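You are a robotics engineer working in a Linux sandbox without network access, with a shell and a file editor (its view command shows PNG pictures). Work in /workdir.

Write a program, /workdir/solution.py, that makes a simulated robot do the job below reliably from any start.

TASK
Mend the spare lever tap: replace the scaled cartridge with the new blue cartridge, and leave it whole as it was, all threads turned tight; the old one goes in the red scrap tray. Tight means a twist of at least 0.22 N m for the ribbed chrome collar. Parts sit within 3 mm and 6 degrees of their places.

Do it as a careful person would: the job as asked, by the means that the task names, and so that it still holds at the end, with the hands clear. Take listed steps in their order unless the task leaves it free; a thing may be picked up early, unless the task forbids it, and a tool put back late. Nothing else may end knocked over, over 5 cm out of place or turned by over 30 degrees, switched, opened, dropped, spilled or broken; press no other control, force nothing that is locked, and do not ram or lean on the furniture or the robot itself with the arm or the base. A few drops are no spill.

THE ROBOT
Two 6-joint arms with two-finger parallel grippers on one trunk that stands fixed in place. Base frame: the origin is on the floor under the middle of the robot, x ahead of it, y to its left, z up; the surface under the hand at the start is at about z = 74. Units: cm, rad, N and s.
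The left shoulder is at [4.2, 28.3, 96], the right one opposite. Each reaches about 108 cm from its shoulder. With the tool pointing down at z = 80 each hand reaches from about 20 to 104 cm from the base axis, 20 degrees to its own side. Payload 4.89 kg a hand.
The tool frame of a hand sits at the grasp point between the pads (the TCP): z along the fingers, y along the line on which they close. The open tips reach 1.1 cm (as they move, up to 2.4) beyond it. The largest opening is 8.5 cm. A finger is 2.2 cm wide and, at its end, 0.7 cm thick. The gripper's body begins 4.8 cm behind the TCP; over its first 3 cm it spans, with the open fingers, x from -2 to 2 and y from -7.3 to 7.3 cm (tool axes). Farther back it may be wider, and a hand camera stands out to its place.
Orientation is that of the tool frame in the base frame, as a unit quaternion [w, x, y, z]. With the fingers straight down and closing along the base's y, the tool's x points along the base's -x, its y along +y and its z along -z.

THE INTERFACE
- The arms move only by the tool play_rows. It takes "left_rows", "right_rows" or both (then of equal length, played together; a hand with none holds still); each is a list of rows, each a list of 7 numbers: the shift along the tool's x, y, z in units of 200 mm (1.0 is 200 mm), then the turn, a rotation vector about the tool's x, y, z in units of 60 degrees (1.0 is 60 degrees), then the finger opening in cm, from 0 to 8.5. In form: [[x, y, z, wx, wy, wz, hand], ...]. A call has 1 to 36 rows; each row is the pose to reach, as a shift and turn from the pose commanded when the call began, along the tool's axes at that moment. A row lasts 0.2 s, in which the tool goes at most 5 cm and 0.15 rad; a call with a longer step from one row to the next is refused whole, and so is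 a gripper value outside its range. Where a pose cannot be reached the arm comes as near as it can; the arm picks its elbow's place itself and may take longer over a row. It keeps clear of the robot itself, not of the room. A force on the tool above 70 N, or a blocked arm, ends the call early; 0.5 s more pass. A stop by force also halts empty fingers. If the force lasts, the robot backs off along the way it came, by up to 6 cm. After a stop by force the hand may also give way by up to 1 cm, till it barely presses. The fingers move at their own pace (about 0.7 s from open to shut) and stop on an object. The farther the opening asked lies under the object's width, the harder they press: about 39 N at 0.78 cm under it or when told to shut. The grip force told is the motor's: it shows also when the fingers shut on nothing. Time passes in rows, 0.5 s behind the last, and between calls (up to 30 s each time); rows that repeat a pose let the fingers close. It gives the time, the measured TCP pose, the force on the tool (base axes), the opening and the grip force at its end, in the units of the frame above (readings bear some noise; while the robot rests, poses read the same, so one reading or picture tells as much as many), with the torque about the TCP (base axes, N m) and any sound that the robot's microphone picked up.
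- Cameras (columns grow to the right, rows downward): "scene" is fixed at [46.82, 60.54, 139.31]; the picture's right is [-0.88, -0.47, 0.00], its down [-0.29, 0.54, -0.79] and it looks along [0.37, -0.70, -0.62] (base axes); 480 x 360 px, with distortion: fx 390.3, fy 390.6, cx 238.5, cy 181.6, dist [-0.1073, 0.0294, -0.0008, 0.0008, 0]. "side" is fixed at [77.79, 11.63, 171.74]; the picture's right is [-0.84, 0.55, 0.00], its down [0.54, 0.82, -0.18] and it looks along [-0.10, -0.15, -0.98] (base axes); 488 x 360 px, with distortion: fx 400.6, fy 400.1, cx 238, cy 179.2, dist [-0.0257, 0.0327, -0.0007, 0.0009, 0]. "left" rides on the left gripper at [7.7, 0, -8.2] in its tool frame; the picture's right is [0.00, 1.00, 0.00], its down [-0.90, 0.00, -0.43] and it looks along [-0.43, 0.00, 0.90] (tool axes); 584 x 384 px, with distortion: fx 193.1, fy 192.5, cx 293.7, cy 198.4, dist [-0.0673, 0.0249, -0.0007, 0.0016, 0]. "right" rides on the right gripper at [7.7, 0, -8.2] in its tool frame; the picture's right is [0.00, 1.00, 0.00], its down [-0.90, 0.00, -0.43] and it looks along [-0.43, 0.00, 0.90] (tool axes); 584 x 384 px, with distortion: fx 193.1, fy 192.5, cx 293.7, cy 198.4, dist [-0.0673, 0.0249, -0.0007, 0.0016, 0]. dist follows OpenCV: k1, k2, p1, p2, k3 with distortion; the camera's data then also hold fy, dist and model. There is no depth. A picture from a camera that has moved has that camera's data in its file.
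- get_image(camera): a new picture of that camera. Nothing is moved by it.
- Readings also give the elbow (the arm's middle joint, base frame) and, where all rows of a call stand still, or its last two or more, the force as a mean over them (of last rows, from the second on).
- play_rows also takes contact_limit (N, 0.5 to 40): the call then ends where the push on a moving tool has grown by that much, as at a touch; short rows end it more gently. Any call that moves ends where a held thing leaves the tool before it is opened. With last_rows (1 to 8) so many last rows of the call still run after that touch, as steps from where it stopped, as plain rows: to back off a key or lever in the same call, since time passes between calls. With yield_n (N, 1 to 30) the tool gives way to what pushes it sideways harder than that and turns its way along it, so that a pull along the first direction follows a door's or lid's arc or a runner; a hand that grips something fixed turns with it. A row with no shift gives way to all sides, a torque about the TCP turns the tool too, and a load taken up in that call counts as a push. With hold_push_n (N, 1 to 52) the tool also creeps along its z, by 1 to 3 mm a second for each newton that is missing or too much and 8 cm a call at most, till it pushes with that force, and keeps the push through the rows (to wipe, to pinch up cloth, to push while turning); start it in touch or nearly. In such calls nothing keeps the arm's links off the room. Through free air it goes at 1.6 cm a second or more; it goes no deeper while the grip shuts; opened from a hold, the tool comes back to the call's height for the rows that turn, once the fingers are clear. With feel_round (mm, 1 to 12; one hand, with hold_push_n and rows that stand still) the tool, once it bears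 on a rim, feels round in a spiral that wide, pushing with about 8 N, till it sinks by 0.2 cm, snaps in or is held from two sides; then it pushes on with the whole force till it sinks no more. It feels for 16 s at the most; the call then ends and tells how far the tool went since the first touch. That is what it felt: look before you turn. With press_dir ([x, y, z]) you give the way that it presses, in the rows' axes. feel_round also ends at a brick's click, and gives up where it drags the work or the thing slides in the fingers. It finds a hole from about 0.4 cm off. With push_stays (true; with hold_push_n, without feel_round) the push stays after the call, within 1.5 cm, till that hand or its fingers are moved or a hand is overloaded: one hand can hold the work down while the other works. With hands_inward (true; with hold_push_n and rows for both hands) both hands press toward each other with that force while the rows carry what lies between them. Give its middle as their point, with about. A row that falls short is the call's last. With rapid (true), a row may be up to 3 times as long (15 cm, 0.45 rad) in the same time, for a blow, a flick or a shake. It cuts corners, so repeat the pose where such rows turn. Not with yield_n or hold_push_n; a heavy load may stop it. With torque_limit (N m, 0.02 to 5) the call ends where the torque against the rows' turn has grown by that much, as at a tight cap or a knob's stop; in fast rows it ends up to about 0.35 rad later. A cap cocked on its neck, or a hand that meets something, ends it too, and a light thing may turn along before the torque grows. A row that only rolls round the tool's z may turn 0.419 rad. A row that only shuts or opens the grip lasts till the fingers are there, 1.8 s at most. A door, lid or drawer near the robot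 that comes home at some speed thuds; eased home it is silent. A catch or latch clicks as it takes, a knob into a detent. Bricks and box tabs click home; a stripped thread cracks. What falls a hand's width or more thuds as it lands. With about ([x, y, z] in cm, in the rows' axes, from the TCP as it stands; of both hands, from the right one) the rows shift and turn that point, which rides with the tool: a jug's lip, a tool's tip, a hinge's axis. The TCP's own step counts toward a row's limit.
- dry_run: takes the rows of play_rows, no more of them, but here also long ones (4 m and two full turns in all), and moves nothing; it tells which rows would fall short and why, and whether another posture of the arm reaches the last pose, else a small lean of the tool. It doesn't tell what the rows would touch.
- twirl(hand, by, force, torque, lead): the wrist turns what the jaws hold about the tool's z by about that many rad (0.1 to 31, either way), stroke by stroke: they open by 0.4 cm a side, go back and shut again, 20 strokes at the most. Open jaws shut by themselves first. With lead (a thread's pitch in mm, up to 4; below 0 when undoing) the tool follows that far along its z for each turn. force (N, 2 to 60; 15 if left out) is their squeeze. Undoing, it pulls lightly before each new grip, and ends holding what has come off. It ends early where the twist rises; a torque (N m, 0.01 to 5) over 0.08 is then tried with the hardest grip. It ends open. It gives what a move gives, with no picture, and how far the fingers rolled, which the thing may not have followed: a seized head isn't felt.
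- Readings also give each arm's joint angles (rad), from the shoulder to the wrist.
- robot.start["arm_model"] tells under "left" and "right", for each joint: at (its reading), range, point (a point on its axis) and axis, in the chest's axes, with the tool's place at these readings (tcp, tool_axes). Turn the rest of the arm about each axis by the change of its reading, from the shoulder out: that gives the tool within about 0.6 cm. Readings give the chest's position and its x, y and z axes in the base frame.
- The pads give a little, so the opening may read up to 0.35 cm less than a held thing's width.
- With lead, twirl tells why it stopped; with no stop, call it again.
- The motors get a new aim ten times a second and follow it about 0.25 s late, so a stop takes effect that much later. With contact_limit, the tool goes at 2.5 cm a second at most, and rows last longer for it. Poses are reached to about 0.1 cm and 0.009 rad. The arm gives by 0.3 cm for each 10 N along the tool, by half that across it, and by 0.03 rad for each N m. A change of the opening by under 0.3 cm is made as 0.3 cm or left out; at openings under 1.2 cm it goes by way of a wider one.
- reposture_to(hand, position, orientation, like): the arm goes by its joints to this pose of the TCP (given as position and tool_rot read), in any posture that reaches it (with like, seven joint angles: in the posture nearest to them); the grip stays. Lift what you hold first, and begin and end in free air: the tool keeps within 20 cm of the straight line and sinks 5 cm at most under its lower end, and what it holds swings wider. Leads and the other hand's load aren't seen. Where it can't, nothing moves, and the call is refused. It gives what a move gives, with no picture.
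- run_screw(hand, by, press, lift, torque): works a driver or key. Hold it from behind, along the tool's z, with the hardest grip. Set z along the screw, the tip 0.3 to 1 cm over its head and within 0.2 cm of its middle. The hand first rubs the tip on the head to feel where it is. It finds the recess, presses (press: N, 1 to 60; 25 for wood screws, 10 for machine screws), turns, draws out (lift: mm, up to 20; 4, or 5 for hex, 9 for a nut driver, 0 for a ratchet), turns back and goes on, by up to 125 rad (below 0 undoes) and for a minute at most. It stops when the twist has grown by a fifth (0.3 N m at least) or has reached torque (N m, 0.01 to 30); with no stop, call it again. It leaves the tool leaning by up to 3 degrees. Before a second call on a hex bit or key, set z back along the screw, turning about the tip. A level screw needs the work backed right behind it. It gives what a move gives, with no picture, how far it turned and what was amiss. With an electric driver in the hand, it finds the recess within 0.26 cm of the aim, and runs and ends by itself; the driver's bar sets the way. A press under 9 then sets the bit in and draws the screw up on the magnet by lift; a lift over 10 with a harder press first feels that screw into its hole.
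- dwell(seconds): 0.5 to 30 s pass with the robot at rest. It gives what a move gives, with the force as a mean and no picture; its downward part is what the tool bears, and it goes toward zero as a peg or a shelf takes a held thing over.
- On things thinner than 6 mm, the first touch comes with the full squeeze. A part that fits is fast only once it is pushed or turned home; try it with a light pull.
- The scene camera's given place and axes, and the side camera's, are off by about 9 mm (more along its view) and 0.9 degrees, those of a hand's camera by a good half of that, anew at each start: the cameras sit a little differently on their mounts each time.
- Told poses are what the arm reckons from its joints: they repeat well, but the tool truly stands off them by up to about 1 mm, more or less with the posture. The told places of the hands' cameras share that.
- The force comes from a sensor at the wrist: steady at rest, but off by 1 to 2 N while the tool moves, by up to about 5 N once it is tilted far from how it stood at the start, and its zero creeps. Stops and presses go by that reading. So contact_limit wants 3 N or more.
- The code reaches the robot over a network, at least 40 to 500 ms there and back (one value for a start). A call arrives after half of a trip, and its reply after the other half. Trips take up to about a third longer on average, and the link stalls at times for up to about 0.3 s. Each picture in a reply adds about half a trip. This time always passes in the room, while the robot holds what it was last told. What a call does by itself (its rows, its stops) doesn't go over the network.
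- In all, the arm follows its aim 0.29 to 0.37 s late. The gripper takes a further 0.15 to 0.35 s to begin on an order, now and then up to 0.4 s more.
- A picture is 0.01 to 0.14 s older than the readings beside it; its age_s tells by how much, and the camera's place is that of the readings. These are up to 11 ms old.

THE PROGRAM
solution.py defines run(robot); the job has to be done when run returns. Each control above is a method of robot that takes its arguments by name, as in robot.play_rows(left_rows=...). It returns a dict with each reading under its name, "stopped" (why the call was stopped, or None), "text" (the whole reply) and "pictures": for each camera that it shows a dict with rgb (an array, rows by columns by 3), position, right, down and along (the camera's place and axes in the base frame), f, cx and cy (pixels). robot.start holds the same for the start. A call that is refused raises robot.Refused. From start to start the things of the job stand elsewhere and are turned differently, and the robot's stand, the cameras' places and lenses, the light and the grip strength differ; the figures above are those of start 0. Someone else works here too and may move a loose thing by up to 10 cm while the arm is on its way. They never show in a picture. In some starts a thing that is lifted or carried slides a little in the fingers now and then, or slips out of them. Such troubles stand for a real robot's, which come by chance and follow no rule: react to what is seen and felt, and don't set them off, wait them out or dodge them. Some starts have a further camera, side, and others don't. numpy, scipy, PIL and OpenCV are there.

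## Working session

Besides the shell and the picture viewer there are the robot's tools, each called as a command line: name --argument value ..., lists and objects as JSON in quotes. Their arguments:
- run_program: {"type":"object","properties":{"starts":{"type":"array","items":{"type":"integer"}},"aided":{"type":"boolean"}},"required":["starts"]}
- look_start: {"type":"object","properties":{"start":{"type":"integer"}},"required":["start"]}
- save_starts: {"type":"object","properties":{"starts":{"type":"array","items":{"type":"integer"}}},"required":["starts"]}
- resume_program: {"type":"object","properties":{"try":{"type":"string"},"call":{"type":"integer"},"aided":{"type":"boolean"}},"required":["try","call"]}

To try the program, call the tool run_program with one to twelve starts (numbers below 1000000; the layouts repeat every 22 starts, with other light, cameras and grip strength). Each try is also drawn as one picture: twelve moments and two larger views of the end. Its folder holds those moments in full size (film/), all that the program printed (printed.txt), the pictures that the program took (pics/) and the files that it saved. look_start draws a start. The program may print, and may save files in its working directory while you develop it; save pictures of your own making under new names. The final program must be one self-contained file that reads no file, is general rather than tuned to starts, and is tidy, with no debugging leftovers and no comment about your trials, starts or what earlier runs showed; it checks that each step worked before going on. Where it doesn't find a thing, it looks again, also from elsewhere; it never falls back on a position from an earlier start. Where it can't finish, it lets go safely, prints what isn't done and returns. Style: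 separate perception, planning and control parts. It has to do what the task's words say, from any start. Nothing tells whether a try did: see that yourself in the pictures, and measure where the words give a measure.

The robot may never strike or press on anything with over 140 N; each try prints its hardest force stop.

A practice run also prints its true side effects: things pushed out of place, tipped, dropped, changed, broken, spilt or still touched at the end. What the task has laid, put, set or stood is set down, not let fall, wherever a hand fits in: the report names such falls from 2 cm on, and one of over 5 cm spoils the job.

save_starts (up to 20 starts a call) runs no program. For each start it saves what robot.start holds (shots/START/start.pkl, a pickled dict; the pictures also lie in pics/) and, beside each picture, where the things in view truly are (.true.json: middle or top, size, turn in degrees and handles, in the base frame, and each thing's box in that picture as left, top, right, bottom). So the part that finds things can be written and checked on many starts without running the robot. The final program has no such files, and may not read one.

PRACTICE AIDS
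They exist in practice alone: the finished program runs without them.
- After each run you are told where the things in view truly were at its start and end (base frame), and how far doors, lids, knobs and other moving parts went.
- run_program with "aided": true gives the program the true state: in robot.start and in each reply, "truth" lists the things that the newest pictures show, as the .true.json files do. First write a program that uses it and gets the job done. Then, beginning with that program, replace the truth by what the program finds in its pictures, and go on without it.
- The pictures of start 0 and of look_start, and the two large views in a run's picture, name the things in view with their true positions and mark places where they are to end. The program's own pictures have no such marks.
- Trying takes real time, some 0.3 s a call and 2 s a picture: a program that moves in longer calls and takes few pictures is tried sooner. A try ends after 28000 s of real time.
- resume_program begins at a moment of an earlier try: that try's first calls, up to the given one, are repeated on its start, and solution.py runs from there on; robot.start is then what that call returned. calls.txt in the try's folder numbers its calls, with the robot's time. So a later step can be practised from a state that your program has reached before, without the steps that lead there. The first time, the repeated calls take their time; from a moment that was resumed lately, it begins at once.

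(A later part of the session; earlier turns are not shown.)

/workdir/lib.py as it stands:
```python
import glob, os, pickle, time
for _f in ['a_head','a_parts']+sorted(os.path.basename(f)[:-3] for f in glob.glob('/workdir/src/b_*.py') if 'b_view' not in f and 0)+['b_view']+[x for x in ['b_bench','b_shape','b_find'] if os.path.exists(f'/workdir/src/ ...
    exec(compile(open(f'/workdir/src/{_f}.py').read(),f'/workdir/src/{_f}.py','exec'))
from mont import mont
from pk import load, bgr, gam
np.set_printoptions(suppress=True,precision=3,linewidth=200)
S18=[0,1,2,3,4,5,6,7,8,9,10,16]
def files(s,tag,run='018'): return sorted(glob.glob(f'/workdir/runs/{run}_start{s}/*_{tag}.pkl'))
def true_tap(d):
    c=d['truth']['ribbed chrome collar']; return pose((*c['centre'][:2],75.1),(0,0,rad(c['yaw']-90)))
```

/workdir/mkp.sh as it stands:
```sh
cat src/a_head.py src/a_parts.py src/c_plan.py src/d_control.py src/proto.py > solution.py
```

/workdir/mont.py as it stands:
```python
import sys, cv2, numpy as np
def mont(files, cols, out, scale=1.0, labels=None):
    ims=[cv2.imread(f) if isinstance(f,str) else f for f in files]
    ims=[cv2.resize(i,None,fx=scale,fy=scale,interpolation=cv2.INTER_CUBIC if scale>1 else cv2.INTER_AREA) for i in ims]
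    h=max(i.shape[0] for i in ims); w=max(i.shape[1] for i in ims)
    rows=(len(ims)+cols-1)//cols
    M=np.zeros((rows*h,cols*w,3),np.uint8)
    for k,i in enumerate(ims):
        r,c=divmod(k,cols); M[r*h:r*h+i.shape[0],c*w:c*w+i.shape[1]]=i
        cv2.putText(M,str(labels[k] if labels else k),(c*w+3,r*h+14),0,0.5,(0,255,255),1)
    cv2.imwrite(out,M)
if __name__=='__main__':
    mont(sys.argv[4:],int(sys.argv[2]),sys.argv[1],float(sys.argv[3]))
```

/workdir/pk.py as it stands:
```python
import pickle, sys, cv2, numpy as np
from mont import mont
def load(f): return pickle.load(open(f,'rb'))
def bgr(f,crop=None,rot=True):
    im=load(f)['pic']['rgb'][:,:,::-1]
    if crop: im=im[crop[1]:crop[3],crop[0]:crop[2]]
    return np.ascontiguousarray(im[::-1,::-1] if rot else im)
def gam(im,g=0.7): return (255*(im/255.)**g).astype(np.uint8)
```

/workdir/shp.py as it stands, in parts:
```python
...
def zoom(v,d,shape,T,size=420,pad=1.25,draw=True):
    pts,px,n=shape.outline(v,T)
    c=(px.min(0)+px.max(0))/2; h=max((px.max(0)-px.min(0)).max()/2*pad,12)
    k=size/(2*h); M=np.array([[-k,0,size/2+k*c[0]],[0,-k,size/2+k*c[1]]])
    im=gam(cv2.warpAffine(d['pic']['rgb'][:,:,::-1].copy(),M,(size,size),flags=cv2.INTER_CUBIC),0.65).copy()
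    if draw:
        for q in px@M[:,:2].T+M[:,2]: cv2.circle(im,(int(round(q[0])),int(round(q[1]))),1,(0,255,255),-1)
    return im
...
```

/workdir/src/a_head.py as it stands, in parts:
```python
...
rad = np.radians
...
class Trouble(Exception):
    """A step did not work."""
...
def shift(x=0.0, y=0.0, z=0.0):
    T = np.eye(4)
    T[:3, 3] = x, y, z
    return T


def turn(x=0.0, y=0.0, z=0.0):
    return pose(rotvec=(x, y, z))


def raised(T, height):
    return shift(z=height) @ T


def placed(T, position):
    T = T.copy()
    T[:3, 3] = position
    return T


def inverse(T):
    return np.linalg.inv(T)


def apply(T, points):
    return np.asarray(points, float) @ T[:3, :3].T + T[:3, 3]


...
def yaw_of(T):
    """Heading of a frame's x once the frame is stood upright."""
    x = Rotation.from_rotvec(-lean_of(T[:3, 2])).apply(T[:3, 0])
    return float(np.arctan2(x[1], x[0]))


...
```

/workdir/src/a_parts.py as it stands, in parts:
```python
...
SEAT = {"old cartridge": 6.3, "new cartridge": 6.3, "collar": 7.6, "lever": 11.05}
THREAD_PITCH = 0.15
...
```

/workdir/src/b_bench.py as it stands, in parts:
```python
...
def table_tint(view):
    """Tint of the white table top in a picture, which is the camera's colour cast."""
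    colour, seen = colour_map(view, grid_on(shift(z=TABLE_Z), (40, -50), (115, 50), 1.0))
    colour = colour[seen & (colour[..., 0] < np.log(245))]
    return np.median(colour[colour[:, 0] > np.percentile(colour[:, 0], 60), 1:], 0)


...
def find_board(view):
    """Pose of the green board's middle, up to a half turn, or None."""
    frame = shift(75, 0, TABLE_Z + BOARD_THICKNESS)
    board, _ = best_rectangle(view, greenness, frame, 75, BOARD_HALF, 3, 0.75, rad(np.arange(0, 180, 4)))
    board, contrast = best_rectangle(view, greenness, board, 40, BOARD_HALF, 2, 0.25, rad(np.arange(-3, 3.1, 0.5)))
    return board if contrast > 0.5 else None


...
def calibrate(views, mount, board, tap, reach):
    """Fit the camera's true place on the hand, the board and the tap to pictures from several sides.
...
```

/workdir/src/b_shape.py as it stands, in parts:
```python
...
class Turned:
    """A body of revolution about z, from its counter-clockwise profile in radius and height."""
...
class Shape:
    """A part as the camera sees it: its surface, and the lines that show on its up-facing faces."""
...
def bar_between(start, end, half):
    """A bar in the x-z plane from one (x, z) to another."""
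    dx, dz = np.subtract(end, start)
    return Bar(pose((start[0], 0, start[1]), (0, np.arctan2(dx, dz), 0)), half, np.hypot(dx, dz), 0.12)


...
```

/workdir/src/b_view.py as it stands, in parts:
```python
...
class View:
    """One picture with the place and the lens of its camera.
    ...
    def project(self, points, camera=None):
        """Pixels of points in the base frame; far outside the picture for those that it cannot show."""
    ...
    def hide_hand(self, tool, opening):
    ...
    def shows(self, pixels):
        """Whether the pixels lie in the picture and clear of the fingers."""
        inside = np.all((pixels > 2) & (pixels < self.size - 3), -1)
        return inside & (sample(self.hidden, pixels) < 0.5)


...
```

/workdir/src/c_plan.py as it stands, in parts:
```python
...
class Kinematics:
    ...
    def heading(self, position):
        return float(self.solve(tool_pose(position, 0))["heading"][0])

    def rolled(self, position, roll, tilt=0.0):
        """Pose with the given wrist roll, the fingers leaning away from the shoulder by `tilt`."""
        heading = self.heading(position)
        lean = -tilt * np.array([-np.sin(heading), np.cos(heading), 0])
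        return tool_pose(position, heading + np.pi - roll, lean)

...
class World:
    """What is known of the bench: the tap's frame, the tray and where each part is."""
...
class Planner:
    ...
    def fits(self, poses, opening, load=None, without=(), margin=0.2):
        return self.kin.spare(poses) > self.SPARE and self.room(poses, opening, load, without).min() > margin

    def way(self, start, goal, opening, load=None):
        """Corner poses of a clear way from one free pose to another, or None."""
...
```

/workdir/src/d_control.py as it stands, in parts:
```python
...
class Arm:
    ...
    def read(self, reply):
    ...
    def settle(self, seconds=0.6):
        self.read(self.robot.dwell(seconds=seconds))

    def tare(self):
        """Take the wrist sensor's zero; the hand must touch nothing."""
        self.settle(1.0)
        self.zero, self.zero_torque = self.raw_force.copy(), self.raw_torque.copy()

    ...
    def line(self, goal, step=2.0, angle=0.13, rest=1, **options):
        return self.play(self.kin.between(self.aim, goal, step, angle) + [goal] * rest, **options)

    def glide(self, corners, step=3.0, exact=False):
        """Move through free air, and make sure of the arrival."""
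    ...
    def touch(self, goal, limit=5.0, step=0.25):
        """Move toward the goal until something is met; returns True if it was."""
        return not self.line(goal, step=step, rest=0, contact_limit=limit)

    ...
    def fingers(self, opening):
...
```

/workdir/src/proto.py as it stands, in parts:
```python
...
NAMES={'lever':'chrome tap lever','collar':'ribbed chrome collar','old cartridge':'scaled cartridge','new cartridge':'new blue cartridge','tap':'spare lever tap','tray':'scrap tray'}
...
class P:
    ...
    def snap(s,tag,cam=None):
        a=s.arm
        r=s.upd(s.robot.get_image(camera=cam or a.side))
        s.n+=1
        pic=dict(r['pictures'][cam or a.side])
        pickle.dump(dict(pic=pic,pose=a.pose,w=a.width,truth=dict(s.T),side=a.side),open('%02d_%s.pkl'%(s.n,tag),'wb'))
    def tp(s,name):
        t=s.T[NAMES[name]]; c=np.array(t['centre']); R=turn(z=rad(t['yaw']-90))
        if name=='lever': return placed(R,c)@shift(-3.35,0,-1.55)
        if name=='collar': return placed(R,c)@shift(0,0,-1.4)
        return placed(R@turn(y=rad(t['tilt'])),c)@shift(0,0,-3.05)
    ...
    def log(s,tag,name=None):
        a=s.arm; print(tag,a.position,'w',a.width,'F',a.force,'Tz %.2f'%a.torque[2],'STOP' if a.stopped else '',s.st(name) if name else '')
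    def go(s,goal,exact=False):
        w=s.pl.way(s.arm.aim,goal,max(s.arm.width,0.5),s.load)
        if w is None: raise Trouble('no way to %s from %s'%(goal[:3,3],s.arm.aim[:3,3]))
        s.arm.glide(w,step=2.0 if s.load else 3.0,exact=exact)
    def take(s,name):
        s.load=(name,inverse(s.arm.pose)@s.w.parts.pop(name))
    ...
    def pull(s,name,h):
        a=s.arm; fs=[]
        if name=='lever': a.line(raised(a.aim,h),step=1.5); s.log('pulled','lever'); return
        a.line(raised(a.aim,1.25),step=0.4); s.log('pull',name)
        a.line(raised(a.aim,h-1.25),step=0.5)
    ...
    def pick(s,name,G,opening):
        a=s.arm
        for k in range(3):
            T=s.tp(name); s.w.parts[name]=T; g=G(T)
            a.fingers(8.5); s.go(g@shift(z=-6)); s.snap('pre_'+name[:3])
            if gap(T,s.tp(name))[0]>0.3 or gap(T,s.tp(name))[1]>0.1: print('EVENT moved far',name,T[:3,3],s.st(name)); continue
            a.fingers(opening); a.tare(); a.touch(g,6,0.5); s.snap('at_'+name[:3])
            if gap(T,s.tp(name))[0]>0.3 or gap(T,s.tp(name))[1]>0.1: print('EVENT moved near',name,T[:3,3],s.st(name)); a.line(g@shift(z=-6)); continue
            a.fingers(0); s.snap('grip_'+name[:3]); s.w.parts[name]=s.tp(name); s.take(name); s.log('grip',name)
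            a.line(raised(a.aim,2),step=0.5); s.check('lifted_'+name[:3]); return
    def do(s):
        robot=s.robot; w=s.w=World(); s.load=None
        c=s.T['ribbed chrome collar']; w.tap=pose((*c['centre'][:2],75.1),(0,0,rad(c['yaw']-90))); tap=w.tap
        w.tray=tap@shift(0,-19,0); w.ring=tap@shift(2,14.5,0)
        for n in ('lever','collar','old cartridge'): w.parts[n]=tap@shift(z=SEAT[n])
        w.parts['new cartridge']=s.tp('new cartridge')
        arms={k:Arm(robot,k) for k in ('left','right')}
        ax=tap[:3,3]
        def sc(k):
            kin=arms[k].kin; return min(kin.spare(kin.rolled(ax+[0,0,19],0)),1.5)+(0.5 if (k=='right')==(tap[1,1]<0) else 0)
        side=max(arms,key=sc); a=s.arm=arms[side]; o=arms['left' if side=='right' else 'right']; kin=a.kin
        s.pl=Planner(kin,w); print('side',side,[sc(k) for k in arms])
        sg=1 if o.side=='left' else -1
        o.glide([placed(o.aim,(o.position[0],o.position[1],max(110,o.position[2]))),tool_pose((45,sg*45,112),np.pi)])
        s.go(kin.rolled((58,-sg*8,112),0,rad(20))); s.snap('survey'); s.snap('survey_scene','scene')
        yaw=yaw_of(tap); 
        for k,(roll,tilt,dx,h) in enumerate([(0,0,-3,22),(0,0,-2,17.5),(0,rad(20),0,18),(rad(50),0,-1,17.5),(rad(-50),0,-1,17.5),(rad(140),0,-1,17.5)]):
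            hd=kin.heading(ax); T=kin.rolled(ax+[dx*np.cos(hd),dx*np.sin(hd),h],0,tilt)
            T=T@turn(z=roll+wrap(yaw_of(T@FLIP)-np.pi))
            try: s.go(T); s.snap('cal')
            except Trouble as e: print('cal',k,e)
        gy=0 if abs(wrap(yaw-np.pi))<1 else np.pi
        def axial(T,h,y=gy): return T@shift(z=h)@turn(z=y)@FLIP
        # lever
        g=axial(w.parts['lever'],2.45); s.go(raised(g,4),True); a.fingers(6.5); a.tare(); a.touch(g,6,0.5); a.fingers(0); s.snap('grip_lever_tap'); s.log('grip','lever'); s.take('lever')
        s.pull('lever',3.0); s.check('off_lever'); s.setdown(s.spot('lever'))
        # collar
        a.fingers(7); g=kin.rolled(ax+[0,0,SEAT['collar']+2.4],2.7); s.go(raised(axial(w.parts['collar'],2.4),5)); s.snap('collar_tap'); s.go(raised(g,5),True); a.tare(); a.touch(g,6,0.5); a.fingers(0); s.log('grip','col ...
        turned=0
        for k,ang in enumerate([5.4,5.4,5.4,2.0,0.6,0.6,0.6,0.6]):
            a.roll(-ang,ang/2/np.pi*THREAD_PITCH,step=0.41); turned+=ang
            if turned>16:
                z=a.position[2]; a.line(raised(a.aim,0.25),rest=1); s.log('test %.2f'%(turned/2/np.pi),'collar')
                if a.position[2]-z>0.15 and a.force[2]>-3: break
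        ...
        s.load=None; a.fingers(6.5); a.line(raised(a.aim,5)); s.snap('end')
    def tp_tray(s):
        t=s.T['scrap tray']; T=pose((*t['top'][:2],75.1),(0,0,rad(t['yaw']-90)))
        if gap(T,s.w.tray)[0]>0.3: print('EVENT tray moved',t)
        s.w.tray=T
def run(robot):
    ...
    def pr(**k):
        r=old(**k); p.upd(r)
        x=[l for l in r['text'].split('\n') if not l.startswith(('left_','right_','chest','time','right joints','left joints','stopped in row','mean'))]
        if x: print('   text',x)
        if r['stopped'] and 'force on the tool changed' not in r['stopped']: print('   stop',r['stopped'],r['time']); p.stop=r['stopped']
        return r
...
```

```bash
cd /workdir && python - <<'E'
s=open('src/proto.py').read()
a=s.index("        s.pull('lever',3.0)"); b=s.index("    def tp_tray(s):")
body='''        s.pull('lever',3.0); s.drop()
        a.fingers(7); g=kin.rolled(ax+[0,0,SEAT['collar']+2.4],2.7); s.go(raised(g,5),True); a.tare(); a.touch(g,6,0.5); a.fingers(0)
        for k,ang in enumerate([5.4,5.4,5.4,4.2]):
            a.roll(-ang,ang/2/np.pi*THREAD_PITCH,step=0.41)
            if k<3: a.fingers(6.2); a.roll(ang,step=0.41); a.fingers(0)
        s.snap('free_col'); w.parts['collar']=s.tp('collar'); s.take('collar')
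        a.line(raised(a.aim,5.5),step=0.7); a.glide([kin.rolled(a.position,0)]); s.drop()
        g=kin.rolled(ax+[0,0,SEAT['old cartridge']+4.75],0)
        a.fingers(5.5); s.go(raised(g,5),True); a.tare(); a.touch(g,6,0.5); a.fingers(0); s.take('old cartridge')
        s.pull('old cartridge',3.8); s.drop()
        def G(T):
            for tilt in (0,5,10,15,20,25,30,35):
                g=kin.rolled(apply(T,[0,0,3.7]),0,rad(tilt))
                if s.pl.fits([g,g@shift(z=-6),raised(g,2)],5.5,None,('new cartridge',)): return g
            raise Trouble('no grasp')
        s.snap('x'); s.pick('new cartridge',G,5.5); s.drop()
    def drop(s):
        name,held=s.load; a=s.arm; w=s.w; kin=a.kin; rng=s.rng
        for k in range(300):
            near=rng.random()<0.35
            u,v=(rng.uniform(-5,6),rng.uniform(-6,6)) if near else (rng.uniform(-12,14),rng.uniform(-26,26))
            h=rng.uniform(10,14) if near else rng.uniform(3,13)
            tilt=0 if rng.random()<0.6 else rng.uniform(0.5,1.0)
            p=apply(w.tap,(u,v,h+2.5))
            g=kin.rolled(p,rng.uniform(-2,2) if tilt else 0,tilt)
            if np.hypot(u,v)>2.5 and s.pl.fits([g],8.5,s.load,margin=0.6) and s.pl.way(a.aim,g,a.width,s.load): break
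        s.go(g); s.load=None; a.fingers(8.5); a.settle(3)
        def views(p,h,tag,rolls):
            for roll in rolls:
                for back,tilt in ((0,0),(3,0),(0,15),(6,0),(4,20),(10,10),(10,30)):
                    hd=kin.heading(p); T=kin.rolled((p[0]-back*np.cos(hd),p[1]-back*np.sin(hd),75.1+h),roll,rad(tilt))
                    if s.pl.fits([T],8.5,margin=1) and s.pl.way(a.aim,T,8.5): s.go(T); s.snap(tag+'_'+name[:3]); break
        a.line(raised(a.aim,2)); sg=rng.choice([-1,1])
        views(g[:3,3],20,'far',(0,sg*1.7))
        t=s.T[NAMES[name]]; c=np.array(t['centre'])
        print('DROP',name,'uvh',np.round([u,v,h],1),'tilt %.0f'%np.degrees(tilt),'->',apply(inverse(w.tap),c).round(1),t['yaw'],t['tilt'])
        if c[2]>70:
            w.parts[name]=s.tp(name)
            views(c,11,'near',(sg*1.5,0))
            w.parts[name]=placed(np.eye(4),c-[0,0,2])
'''
s=s[:a]+body+s[b:]
s=s.replace("robot=s.robot; w=s.w=World()","robot=s.robot; s.rng=np.random.default_rng(int(abs(robot.start['left_position'][0]*100))); w=s.w=World()")
s=s.replace("        if x: print('   text',x)\n","").replace("s.log('pulled','lever'); ","").replace("; s.log('pull',name)","").replace("; s.log('grip','lever')","").replace("; s.log('grip',name)","").replace("; print('side',side,[sc(k) for k in arms])","")
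s=s.replace("s.snap('survey'); s.snap('survey_scene','scene')","s.snap('survey')")
open('src/exdrop.py','w').write(s)
E
cat src/a_head.py src/a_parts.py src/c_plan.py src/d_control.py src/exdrop.py > solution.py; python -c "import ast;ast.parse(open('/workdir/solution.py').read())"
```

```text
(no output)
```

run_program --starts '[1,2,3,5,6,8,9,10,11,12,13,14]' --aided true

```text
start 1: the program ran to its end; ended at 270 s after 118 calls; force stops 0; side effects: monobloc worn was dropped, not set down; picture: runs/019_start1/film.png
truly, at the start (base frame, cm): new blue cartridge middle [82.1, -28.2, 78.3], turned -110.0 degrees; ribbed chrome collar middle [76.5, -9.0, 84.1], turned -90.0 degrees; chrome tap lever middle [73.1, -9.0, 87.7], turned -90.0 degrees; scrap tray top [76.5, 10.0, 75.5], turned -90.0 degrees; red scrap tray middle [76.5, 10.0, 76.2], turned -90.0 degrees; spare lever tap middle [73.5, -9.0, 79.3], turned -90.0 degrees
truly, at the end (base frame, cm): new blue cartridge middle [73.6, -5.3, 79.7], turned -30.0 degrees; ribbed chrome collar middle [83.6, -34.9, 76.5], turned 132.0 degrees; chrome tap lever middle [79.1, -17.1, 77.3], turned 38.0 degrees; scaled cartridge middle [67.1, -22.8, 76.9], turned 172.0 degrees; scrap tray top [76.5, 10.0, 75.5], turned -90.0 degrees; spare lever tap middle [73.5, -9.0, 79.3], turned -90.0 degrees; lever tap work board middle [78.5, -9.0, 75.1], turned -90.0 degrees; red scrap tray middle [76.5, 10.0, 76.2], turned -90.0 degrees; lever tap leaflet middle [106.6, -0.8, 87.3], turned -91.0 degrees
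DROP lever uvh [ 4.7 14.8 12.1] tilt 49 -> [-2.6  8.1  2.2] 38.0 165
DROP collar uvh [-6.1 21.7  9.5] tilt 0 -> [-7.1 25.9  1.4] 132.0 180
DROP old cartridge uvh [ 9.1  8.2 11.3] tilt 29 -> [ 9.4 13.8  1.8] 172.0 90
DROP new cartridge uvh [ 3.3 -3.8 13.7] tilt 29 -> [ 2.9 -3.7  4.6] -30.0 7

start 2: the program ran to its end; ended at 237 s after 121 calls; force stops 0; side effects: monobloc worn was dropped, not set down; picture: runs/019_start2/film.png
truly, at the start (base frame, cm): new blue cartridge middle [90.8, -4.4, 78.3], turned 31.0 degrees; ribbed chrome collar middle [81.5, 6.0, 84.1], turned -90.0 degrees; chrome tap lever middle [78.2, 6.0, 87.7], turned -90.0 degrees; scrap tray top [81.5, 25.0, 75.5], turned -90.0 degrees; red scrap tray middle [81.5, 25.0, 76.2], turned -90.0 degrees
truly, at the end (base frame, cm): new blue cartridge middle [93.3, 12.3, 76.9], turned 154.0 degrees; ribbed chrome collar middle [82.7, 16.0, 76.5], turned -44.0 degrees; chrome tap lever middle [84.3, -15.6, 76.7], turned 162.0 degrees; scaled cartridge middle [99.5, -3.9, 75.7], turned -159.0 degrees; scrap tray top [81.5, 25.2, 75.5], turned -90.0 degrees; lever tap work board middle [83.5, 6.0, 75.1], turned -90.0 degrees; spare lever tap middle [78.5, 6.0, 79.3], turned -90.0 degrees; red scrap tray middle [81.5, 25.2, 76.2], turned -90.0 degrees; lever tap leaflet middle [111.3, 7.8, 87.3], turned -90.0 degrees
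DROP lever uvh [ 7.  17.5 10.8] tilt 0 -> [-2.8 21.6  1.6] 162.0 90
DROP collar uvh [ -4.  -12.5  12. ] tilt 52 -> [ -1.2 -10.    1.4] -44.0 180
DROP old cartridge uvh [-11.2   8.2   8.4] tilt 56 -> [-18.    9.9   0.6] -159.0 90
DROP new cartridge uvh [-4.6 -1.4 13.5] tilt 0 -> [-11.8  -6.3   1.8] 154.0 90

start 3: the program ran to its end; ended at 253 s after 120 calls; force stops 0; side effects: none; picture: runs/019_start3/film.png
truly, at the start (base frame, cm): new blue cartridge middle [85.8, -4.6, 78.3], turned -21.0 degrees; ribbed chrome collar middle [86.5, 6.0, 84.1], turned -90.0 degrees; chrome tap lever middle [83.2, 6.0, 87.7], turned -90.0 degrees; scrap tray top [86.5, 25.0, 75.5], turned -90.0 degrees; red scrap tray middle [86.5, 25.0, 76.2], turned -90.0 degrees
truly, at the end (base frame, cm): new blue cartridge middle [90.6, 15.2, 76.9], turned 0.0 degrees; ribbed chrome collar middle [95.2, 16.7, 76.5], turned 8.0 degrees; chrome tap lever middle [68.6, 20.4, 75.6], turned 169.0 degrees; scaled cartridge middle [83.7, 28.7, 77.5], turned 35.0 degrees; scrap tray top [86.5, 25.0, 75.5], turned -90.0 degrees; spare lever tap middle [83.5, 6.0, 79.3], turned -90.0 degrees; red scrap tray middle [86.5, 25.0, 76.2], turned -90.0 degrees; lever tap work board middle [88.5, 6.0, 75.1], turned -90.0 degrees; lever tap leaflet middle [115.6, -0.7, 87.3], turned -84.0 degrees
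DROP lever uvh [ 13.7 -20.6  12.1] tilt 49 -> [ 17.9 -14.4   0.5] 169.0 90
DROP collar uvh [-3.7 -5.6 13.7] tilt 0 -> [ -8.7 -10.7   1.4] 8.0 180
DROP old cartridge uvh [  2.4 -22.9  10.3] tilt 51 -> [  2.8 -22.7   2.4] 35.0 84
DROP new cartridge uvh [ -4.5 -15.1  10. ] tilt 0 -> [-4.1 -9.2  1.8] 0.0 89

start 5: the program ran to its end; ended at 248 s after 118 calls; force stops 0; side effects: none; picture: runs/019_start5/film.png
truly, at the start (base frame, cm): new blue cartridge middle [79.6, -15.9, 78.3], turned 178.0 degrees; ribbed chrome collar middle [76.5, 1.0, 84.1], turned -90.0 degrees; chrome tap lever middle [73.2, 1.0, 87.7], turned -90.0 degrees; scrap tray top [76.5, 20.0, 75.5], turned -90.0 degrees; red scrap tray middle [76.5, 20.0, 76.2], turned -90.0 degrees; spare lever tap middle [73.5, 1.0, 79.3], turned -90.0 degrees
truly, at the end (base frame, cm): new blue cartridge middle [76.2, -10.3, 76.9], turned -96.0 degrees; ribbed chrome collar middle [67.6, 8.0, 77.3], turned -95.0 degrees; chrome tap lever middle [72.1, 9.0, 76.1], turned -80.0 degrees; scaled cartridge middle [75.0, 17.2, 77.2], turned 37.0 degrees; scrap tray top [76.5, 20.0, 75.5], turned -90.0 degrees; spare lever tap middle [73.5, 1.0, 79.3], turned -90.0 degrees; lever tap work board middle [78.5, 1.0, 75.1], turned -90.0 degrees; red scrap tray middle [76.5, 20.0, 76.2], turned -90.0 degrees; lever tap leaflet middle [104.2, 6.4, 87.3], turned -90.0 degrees
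DROP lever uvh [ 5.2 -5.7 13.8] tilt 54 -> [ 3.6 -8.4  1.5] -76.0 0
DROP collar uvh [ 5.4 -6.3 11.3] tilt 44 -> [ 8.9 -7.   2.2] -95.0 22
DROP old cartridge uvh [  0.1 -22.5   6.5] tilt 42 -> [  1.5 -16.2   2.1] 37.0 90
DROP new cartridge uvh [-3.6  4.4 10. ] tilt 0 -> [ 0.3 11.3  1.8] -96.0 90

start 6: the program ran to its end; ended at 128 s after 61 calls; force stops 0; side effects: none; picture: runs/019_start6/film.png
truly, at the start (base frame, cm): new blue cartridge middle [95.1, -12.5, 78.3], turned -127.0 degrees; ribbed chrome collar middle [86.5, -4.0, 84.1], turned -90.0 degrees; chrome tap lever middle [83.1, -4.0, 87.7], turned -90.0 degrees; scrap tray top [86.5, 15.0, 75.5], turned -90.0 degrees
truly, at the end (base frame, cm): new blue cartridge middle [95.1, -12.5, 78.3], turned -127.0 degrees; ribbed chrome collar middle [77.4, -15.7, 76.5], turned -95.0 degrees; chrome tap lever middle [84.3, 5.9, 76.3], turned 68.0 degrees; scaled cartridge middle [86.5, -4.0, 84.4], turned -90.0 degrees; scrap tray top [86.5, 15.1, 75.5], turned -90.0 degrees; spare lever tap middle [83.5, -4.0, 79.3], turned -90.0 degrees; lever tap work board middle [88.5, -4.0, 75.1], turned -90.0 degrees; red scrap tray middle [86.5, 15.1, 76.2], turned -90.0 degrees; lever tap leaflet middle [115.6, -1.4, 87.3], turned -89.0 degrees
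DROP lever uvh [ 4.  -1.8 12.6] tilt 37 -> [ 2.2 -9.9  1.2] 68.0 177
   stop stopped in row 12 (right hand): the held thing left the tool; the commanded pose is now the measured one 127.6
TROUBLE the right hand did not get to [ 76.4 -16.8  87.5]

start 8: the program ran to its end; ended at 226 s after 117 calls; force stops 0; side effects: monobloc worn was dropped, not set down; picture: runs/019_start8/film.png
truly, at the start (base frame, cm): new blue cartridge middle [90.1, -11.6, 78.3], turned 2.0 degrees; ribbed chrome collar middle [81.5, -9.0, 84.1], turned -90.0 degrees; chrome tap lever middle [78.1, -9.0, 87.7], turned -90.0 degrees; scrap tray top [81.5, 10.0, 75.5], turned -90.0 degrees
truly, at the end (base frame, cm): new blue cartridge middle [88.3, -33.8, 76.9], turned 44.0 degrees; ribbed chrome collar middle [88.6, -20.0, 76.5], turned -92.0 degrees; chrome tap lever middle [73.8, 11.5, 76.7], turned 76.0 degrees; scaled cartridge middle [78.6, -34.0, 76.9], turned 78.0 degrees; scrap tray top [81.6, 10.0, 75.5], turned -90.0 degrees; spare lever tap middle [78.5, -9.0, 79.3], turned -90.0 degrees; lever tap work board middle [83.5, -9.0, 75.1], turned -90.0 degrees; lever tap leaflet middle [109.9, -6.5, 87.3], turned -92.0 degrees
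DROP lever uvh [ 11.1 -10.   12.8] tilt 0 -> [  7.7 -20.5   1.6] 76.0 90
DROP collar uvh [-7.  11.   7.4] tilt 0 -> [-7.1 11.   1.4] -92.0 0
DROP old cartridge uvh [-3.1 19.3  9.2] tilt 0 -> [ 2.9 25.   1.8] 78.0 90
DROP new cartridge uvh [-3.9 20.7  7.8] tilt 0 -> [-6.8 24.8  1.8] 44.0 90

start 9: the program ran to its end; ended at 239 s after 118 calls; force stops 0; side effects: none; picture: runs/019_start9/film.png
truly, at the start (base frame, cm): new blue cartridge middle [96.3, -7.9, 78.3], turned 30.0 degrees; ribbed chrome collar middle [86.5, -4.0, 84.1], turned -90.0 degrees; chrome tap lever middle [83.1, -4.0, 87.7], turned -90.0 degrees; scrap tray top [86.5, 15.0, 75.5], turned -90.0 degrees; spare lever tap middle [83.5, -4.0, 79.3], turned -90.0 degrees
truly, at the end (base frame, cm): new blue cartridge middle [85.3, 5.7, 76.9], turned -24.0 degrees; ribbed chrome collar middle [84.7, -24.2, 76.5], turned -105.0 degrees; chrome tap lever middle [72.0, -23.6, 75.8], turned 79.0 degrees; scaled cartridge middle [78.8, 8.2, 78.3], turned -74.0 degrees; scrap tray top [86.5, 15.2, 75.5], turned -90.0 degrees; spare lever tap middle [83.5, -4.0, 79.3], turned -90.0 degrees; red scrap tray middle [86.5, 15.2, 76.2], turned -90.0 degrees; lever tap work board middle [88.5, -4.0, 75.1], turned -90.0 degrees; lever tap leaflet middle [114.5, 1.4, 87.3], turned -88.0 degrees
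DROP lever uvh [ 5.1  1.9 12.8] tilt 0 -> [14.5 19.6  0.7] 79.0 177
DROP collar uvh [ 1.8 20.2  7. ] tilt 0 -> [ 1.8 20.2  1.4] -105.0 0
DROP old cartridge uvh [  7.2 -12.5   7.8] tilt 0 -> [  7.7 -12.2   3.2] -74.0 7
DROP new cartridge uvh [ 1.2 -2.3 13.8] tilt 41 -> [ 1.2 -9.7  1.8] -24.0 114

start 10: the program ran to its end; ended at 243 s after 122 calls; force stops 0; side effects: monobloc worn was dropped, not set down; picture: runs/019_start10/film.png
truly, at the start (base frame, cm): new blue cartridge middle [86.3, -5.1, 78.3], turned 30.0 degrees; ribbed chrome collar middle [76.5, 1.0, 84.1], turned -90.0 degrees; chrome tap lever middle [73.2, 1.0, 87.7], turned -90.0 degrees; scrap tray top [76.5, 20.0, 75.5], turned -90.0 degrees; red scrap tray middle [76.5, 20.0, 76.2], turned -90.0 degrees; spare lever tap middle [73.5, 1.0, 79.3], turned -90.0 degrees
truly, at the end (base frame, cm): new blue cartridge middle [75.3, -28.7, 76.9], turned -56.0 degrees; ribbed chrome collar middle [76.0, 33.9, 76.4], turned 19.0 degrees; chrome tap lever middle [64.1, 4.8, 76.0], turned -90.0 degrees; scaled cartridge middle [87.8, 4.1, 76.9], turned -105.0 degrees; scrap tray top [76.5, 20.0, 75.5], turned -90.0 degrees; spare lever tap middle [73.5, 1.0, 79.3], turned -90.0 degrees; lever tap work board middle [78.5, 1.0, 75.1], turned -90.0 degrees; lever tap leaflet middle [104.4, 0.4, 87.3], turned -92.0 degrees
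DROP lever uvh [ 4.6 -4.3 12.9] tilt 0 -> [12.4 -3.8  0.9] -90.0 24
DROP collar uvh [ -7.4 -22.8  11.1] tilt 52 -> [  0.5 -32.9   1.3] 19.0 90
DROP old cartridge uvh [-3.7 -3.3 13.2] tilt 47 -> [-11.3  -3.1   1.8] -105.0 90
DROP new cartridge uvh [-1.7 24.6  9.2] tilt 0 -> [ 1.2 29.7  1.8] -56.0 90

start 11: the program ran to its end; ended at 242 s after 119 calls; force stops 0; side effects: monobloc worn was dropped, not set down; picture: runs/019_start11/film.png
truly, at the start (base frame, cm): new blue cartridge middle [88.5, -21.5, 78.3], turned -17.0 degrees; ribbed chrome collar middle [81.5, -4.0, 84.1], turned -90.0 degrees; chrome tap lever middle [78.1, -4.0, 87.7], turned -90.0 degrees; scrap tray top [81.5, 15.0, 75.5], turned -90.0 degrees; red scrap tray middle [81.5, 15.0, 76.2], turned -90.0 degrees; spare lever tap middle [78.5, -4.0, 79.3], turned -90.0 degrees
truly, at the end (base frame, cm): new blue cartridge middle [82.3, 1.7, 78.3], turned -11.0 degrees; ribbed chrome collar middle [76.0, -12.0, 77.3], turned -61.0 degrees; chrome tap lever middle [70.5, 0.1, 76.6], turned -21.0 degrees; scaled cartridge middle [91.4, -0.5, 76.9], turned -90.0 degrees; scrap tray top [81.5, 15.0, 75.5], turned -90.0 degrees; spare lever tap middle [78.5, -4.0, 79.3], turned -90.0 degrees; lever tap work board middle [83.5, -4.0, 75.1], turned -90.0 degrees; red scrap tray middle [81.5, 15.0, 76.2], turned -90.0 degrees; lever tap leaflet middle [111.4, -6.9, 87.3], turned -88.0 degrees
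DROP lever uvh [13.5 -5.1  6.5] tilt 45 -> [11.  -4.   1.5] -21.0 0
DROP collar uvh [ 4.6  1.9 11.7] tilt 30 -> [5.5 8.  2.2] -61.0 154
DROP old cartridge uvh [-5.5 -3.5  8.5] tilt 0 -> [-9.9 -3.5  1.8] -90.0 90
DROP new cartridge uvh [-0.2 -2.5 10.9] tilt 0 -> [-0.8 -5.7  3.2] -11.0 90

start 12: the program ran to its end; ended at 230 s after 112 calls; force stops 0; side effects: monobloc worn was dropped, not set down; picture: runs/019_start12/film.png
truly, at the start (base frame, cm): new blue cartridge middle [86.8, -24.5, 78.3], turned -14.0 degrees; ribbed chrome collar middle [81.5, -9.0, 84.1], turned -90.0 degrees; chrome tap lever middle [78.1, -9.0, 87.7], turned -90.0 degrees; scrap tray top [81.5, 10.0, 75.5], turned -90.0 degrees; red scrap tray middle [81.5, 10.0, 76.2], turned -90.0 degrees; spare lever tap middle [78.5, -9.0, 79.3], turned -90.0 degrees
truly, at the end (base frame, cm): new blue cartridge middle [87.3, -26.2, 76.9], turned 69.0 degrees; ribbed chrome collar middle [79.2, 11.0, 76.9], turned 46.0 degrees; chrome tap lever middle [85.6, -13.8, 76.6], turned -82.0 degrees; scaled cartridge middle [86.9, 2.2, 76.8], turned 90.0 degrees; scrap tray top [81.5, 10.0, 75.5], turned -90.0 degrees; spare lever tap middle [78.5, -9.0, 79.3], turned -90.0 degrees; lever tap work board middle [83.5, -9.0, 75.1], turned -90.0 degrees; red scrap tray middle [81.5, 10.0, 76.2], turned -90.0 degrees; lever tap leaflet middle [110.6, -4.6, 87.3], turned -94.0 degrees
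DROP lever uvh [-7.   4.3  7.4] tilt 0 -> [-4.1  4.8  1.5] -82.0 0
DROP collar uvh [ 4.7 -3.1 11.6] tilt 0 -> [  2.3 -20.    1.8] 46.0 180
DROP old cartridge uvh [ 1.  -5.6 12.7] tilt 56 -> [ -5.4 -11.2   1.7] 90.0 90
   stop stopped in row 6 (right hand): the held thing left the tool; the commanded pose is now the measured one 229.5
TROUBLE the right hand did not get to [71.9 -1.  85.9]

start 13: the program ran to its end; ended at 42 s after 24 calls; force stops 0; side effects: none; picture: runs/019_start13/film.png
truly, at the start (base frame, cm): new blue cartridge middle [96.2, -8.5, 78.3], turned 143.0 degrees; ribbed chrome collar middle [86.5, -4.0, 84.1], turned -90.0 degrees; chrome tap lever middle [83.1, -4.0, 87.7], turned -90.0 degrees; scrap tray top [86.5, 15.0, 75.5], turned -90.0 degrees; spare lever tap middle [83.5, -4.0, 79.3], turned -90.0 degrees
truly, at the end (base frame, cm): new blue cartridge middle [96.2, -8.5, 78.3], turned 143.0 degrees; ribbed chrome collar middle [86.5, -4.0, 84.1], turned -90.0 degrees; chrome tap lever middle [78.6, -4.4, 83.1], turned -89.0 degrees; scaled cartridge middle [86.5, -4.0, 84.4], turned -90.0 degrees; scrap tray top [86.5, 15.0, 75.5], turned -90.0 degrees; spare lever tap middle [83.5, -4.0, 79.3], turned -90.0 degrees; lever tap work board middle [88.5, -4.0, 75.1], turned -90.0 degrees; red scrap tray middle [86.5, 15.0, 76.2], turned -90.0 degrees; lever tap leaflet middle [115.1, -0.9, 87.3], turned -91.0 degrees
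   stop stopped in row 3 (right hand): the held thing left the tool; the commanded pose is now the measured one 41.6
TROUBLE the right hand did not get to [86.5 -7.5 91.2]

start 14: the program ran to its end; ended at 206 s after 108 calls; force stops 0; side effects: none; picture: runs/019_start14/film.png
truly, at the start (base frame, cm): new blue cartridge middle [84.1, -28.3, 78.3], turned 10.0 degrees; ribbed chrome collar middle [81.5, -9.0, 84.1], turned -90.0 degrees; chrome tap lever middle [78.1, -9.0, 87.7], turned -90.0 degrees; scrap tray top [81.5, 10.0, 75.5], turned -90.0 degrees; red scrap tray middle [81.5, 10.0, 76.2], turned -90.0 degrees
truly, at the end (base frame, cm): new blue cartridge middle [79.4, -22.0, 78.3], turned 13.0 degrees; ribbed chrome collar middle [79.7, -34.9, 76.5], turned -106.0 degrees; chrome tap lever middle [70.7, 16.7, 76.6], turned -100.0 degrees; scaled cartridge middle [73.1, 6.9, 78.3], turned -72.0 degrees; scrap tray top [81.6, 10.0, 75.5], turned -91.0 degrees; spare lever tap middle [78.6, -9.0, 79.3], turned -90.0 degrees; lever tap work board middle [83.5, -9.0, 75.1], turned -90.0 degrees; red scrap tray middle [81.6, 10.0, 76.2], turned -91.0 degrees; lever tap leaflet middle [112.4, -3.9, 87.3], turned -89.0 degrees
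DROP lever uvh [  7.4 -24.2   6.6] tilt 0 -> [ 10.8 -25.7   1.5] -100.0 0
DROP collar uvh [ 1.7 25.8  5.3] tilt 0 -> [ 1.8 25.9  1.4] -106.0 0
DROP old cartridge uvh [  8.  -16.2   6.3] tilt 0 -> [  8.4 -15.9   3.2] -72.0 7
   stop stopped in row 9 (right hand): the held thing left the tool; the commanded pose is now the measured one 206.3
TROUBLE the right hand did not get to [ 77.3 -16.2  87.3]
```

```bash
cd /workdir && cat > gold.py <<'E'
from lib import *
import sys
run=sys.argv[1]; out={}
for dname in sorted(glob.glob(f'runs/{run}_start*')):
    s=int(dname.split('start')[1])
    D=[load(f) for t in ('survey','cal') for f in files(s,t,run)]; true=true_tap(D[1])
    white=table_tint(View(D[0]['pic'])); V=[View(d['pic'],white=white) for d in D]
    t=time.time(); board=find_board(V[0]); mount=np.eye(4)
    if board[:3,0]@true[:3,0]<0: board=board@turn(z=np.pi)
    for reach in (14,5): mount,board,_,_=calibrate(V,mount,board,None,reach)
    tap=board@shift(2,0,0)
    for reach in (3,2): mount,board,tap,m=calibrate(V,mount,board,tap,reach)
    e=inverse(true)@tap
    print(s,len(m)//2,'%.2f'%m.std(),'tap',e[:3,3],'%.2f'%np.degrees(yaw_of(e)),'m',mount[:3,3])
    out[s]=dict(mount=mount,white=white,board=board,tap=tap,true=true)
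pickle.dump(out,open(f'gold{int(run)}.pkl','wb'))
E
python gold.py 019; cat > t2.py <<'E'
from lib import *
G=pickle.load(open('gold19.pkl','rb')); ims=[];L=[]
for s in sorted(G):
  for k,n in [('lev','chrome tap lever'),('col','ribbed chrome collar'),('new','new blue cartridge')]:
    F=files(s,'near_'+k,'019')
    if not F: continue
    d=load(F[-1]); v=View(d['pic'],G[s]['mount']); c=v.project(d['truth'][n]['centre'])
    M=np.array([[-1.6,0,120+1.6*c[0]],[0,-1.6,120+1.6*c[1]]]); ims.append(gam(cv2.warpAffine(d['pic']['rgb'][:,:,::-1].copy(),M,(240,240),flags=cv2.INTER_CUBIC),0.7)); L.append(f"{s} {k} {d['truth'][n]['tilt']}")
mont(ims,8,'v/a.png',1,L)
E
python t2.py; ls runs/019_start13/film
```

```text
1 11 0.08 tap [-0.049  0.01  -0.001] 0.22 m [0.444 0.199 1.242]
10 10 0.13 tap [ 0.014 -0.017 -0.003] -0.24 m [ 0.058  0.109 -0.09 ]
11 10 0.09 tap [-0.049  0.059 -0.003] 0.08 m [-0.119  0.013  0.32 ]
12 11 0.20 tap [ 0.009  0.044 -0.006] -0.15 m [-0.178  0.561  0.487]
13 10 0.08 tap [ 0.047 -0.039 -0.003] 0.03 m [-0.208  0.018 -0.883]
14 11 0.12 tap [ 0.064 -0.083 -0.002] 0.22 m [-0.021  0.502  0.577]
2 11 0.14 tap [ 0.163 -0.025 -0.005] -0.07 m [0.09  0.086 0.459]
3 11 0.10 tap [-0.043 -0.109 -0.003] -0.03 m [-0.066  0.095 -0.445]
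5 10 0.14 tap [ 0.005 -0.034 -0.003] -0.12 m [ 0.197 -0.198  0.191]
6 10 0.20 tap [-0.004  0.043 -0.007] -0.08 m [-0.111  0.582 -0.298]
8 10 0.07 tap [-0.033 -0.019 -0.002] 0.11 m [ 0.268 -0.268  0.326]
9 11 0.08 tap [0.014 0.002 0.001] 0.23 m [ 0.164  0.176 -0.235]
00_0s.png
01_5s.png
02_5s.png
03_10s.png
04_19s.png
05_19s.png
06_25s.png
07_25s.png
08_32s.png
09_38s.png
10_38s.png
11_42s.png
```

View /workdir/v/a.png

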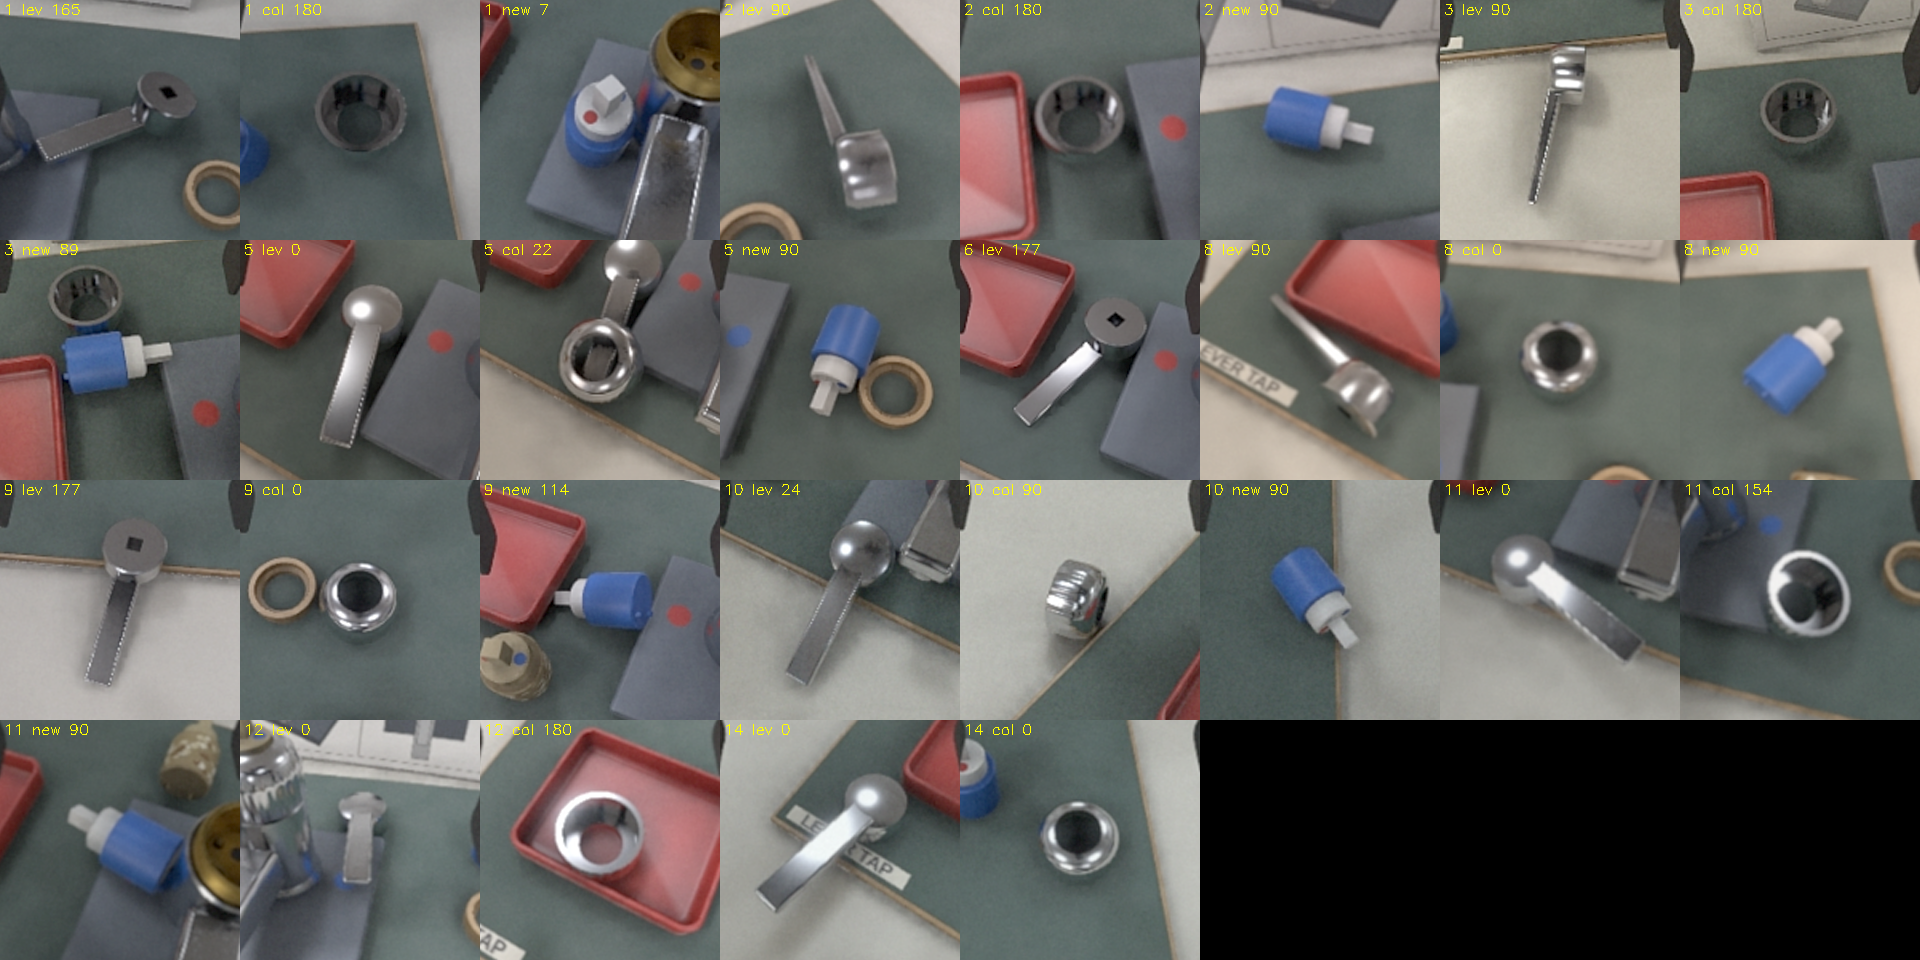

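View /workdir/runs/019_start13/film.png

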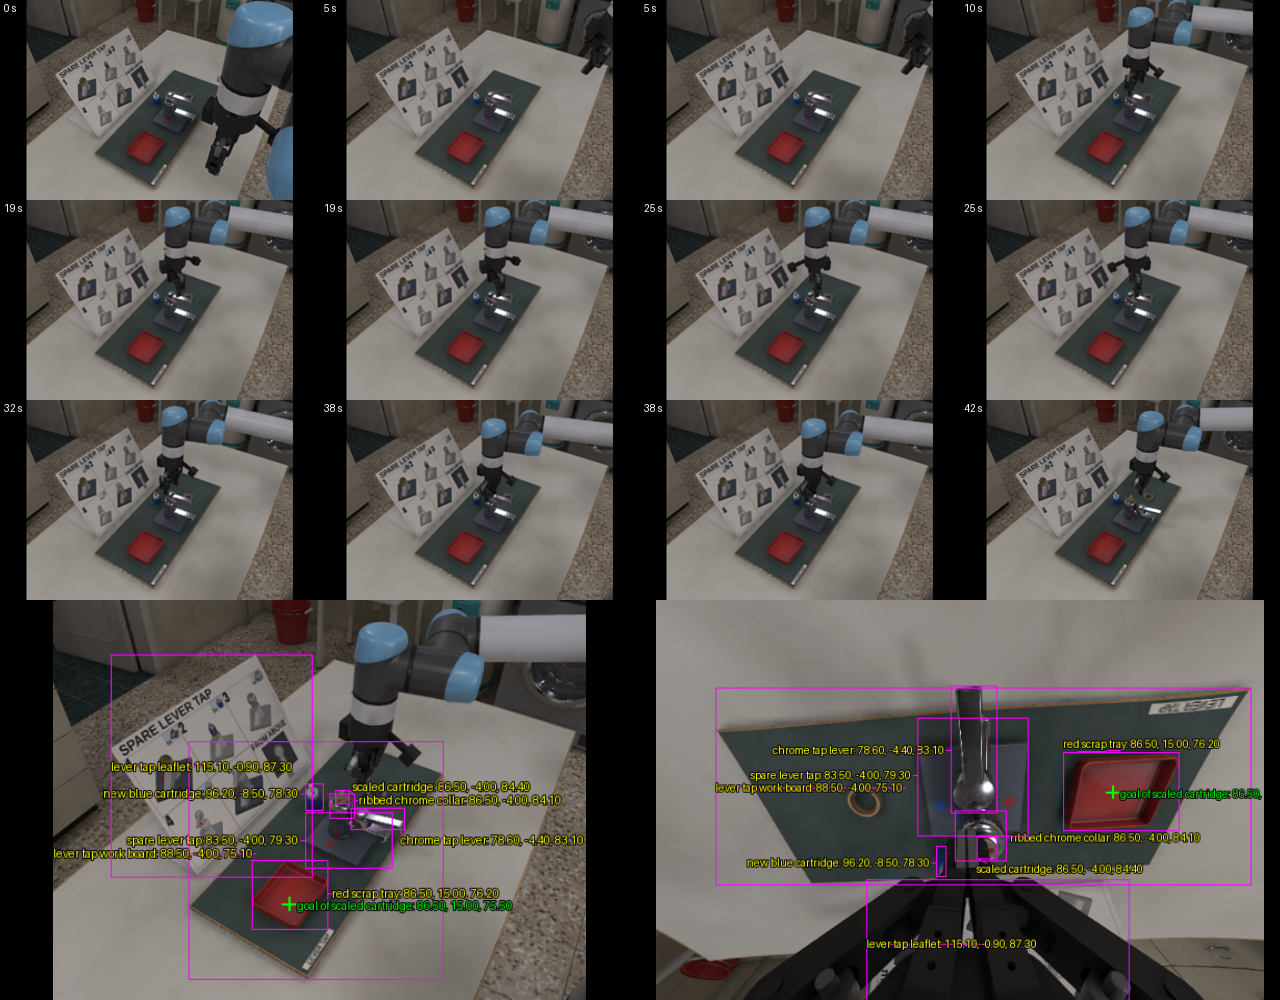

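```bash
cd /workdir && cat > t2.py <<'E'
from shp import *
G=pickle.load(open('gold19.pkl','rb'))
TAP=Shape([Turned([(0,1.45),(2.25,1.45),(2.25,7.55),(2.1,7.55),(2.1,8.5),(1.8,8.5),(1.8,6.3),(0,6.3)]),bar_between((1.5,5.3),(10.8,6.6),(0.6,1.1)),bar_between((-5,0.72),(8,0.72),(0.72,6.5))])
C=[]
for s in G:
    for f in glob.glob(f'runs/019_start{s}/*_near_*.pkl'):
        d=load(f); v=View(d['pic'],G[s]['mount']); e=apply(inverse(G[s]['tap']),v.eye); px=v.project(apply(G[s]['tap'],[(0,0,0),(11,0,7),(0,0,9)]))
        v.hide_hand(d['pose'],d['w'])
        if v.shows(px).all() and 'lev' not in f and 'col' not in f: C.append((abs(e[1])/(e[2]-5),s,f))
C.sort(reverse=True); ims=[]
for _,s,f in C[:6]:
    d=load(f); v=View(d['pic'],G[s]['mount']); ims.append(zoom(v,d,TAP,G[s]['tap'],600,1.05))
mont(ims,3,'v/a.png')
E
python t2.py
```

```text
(no output)
```

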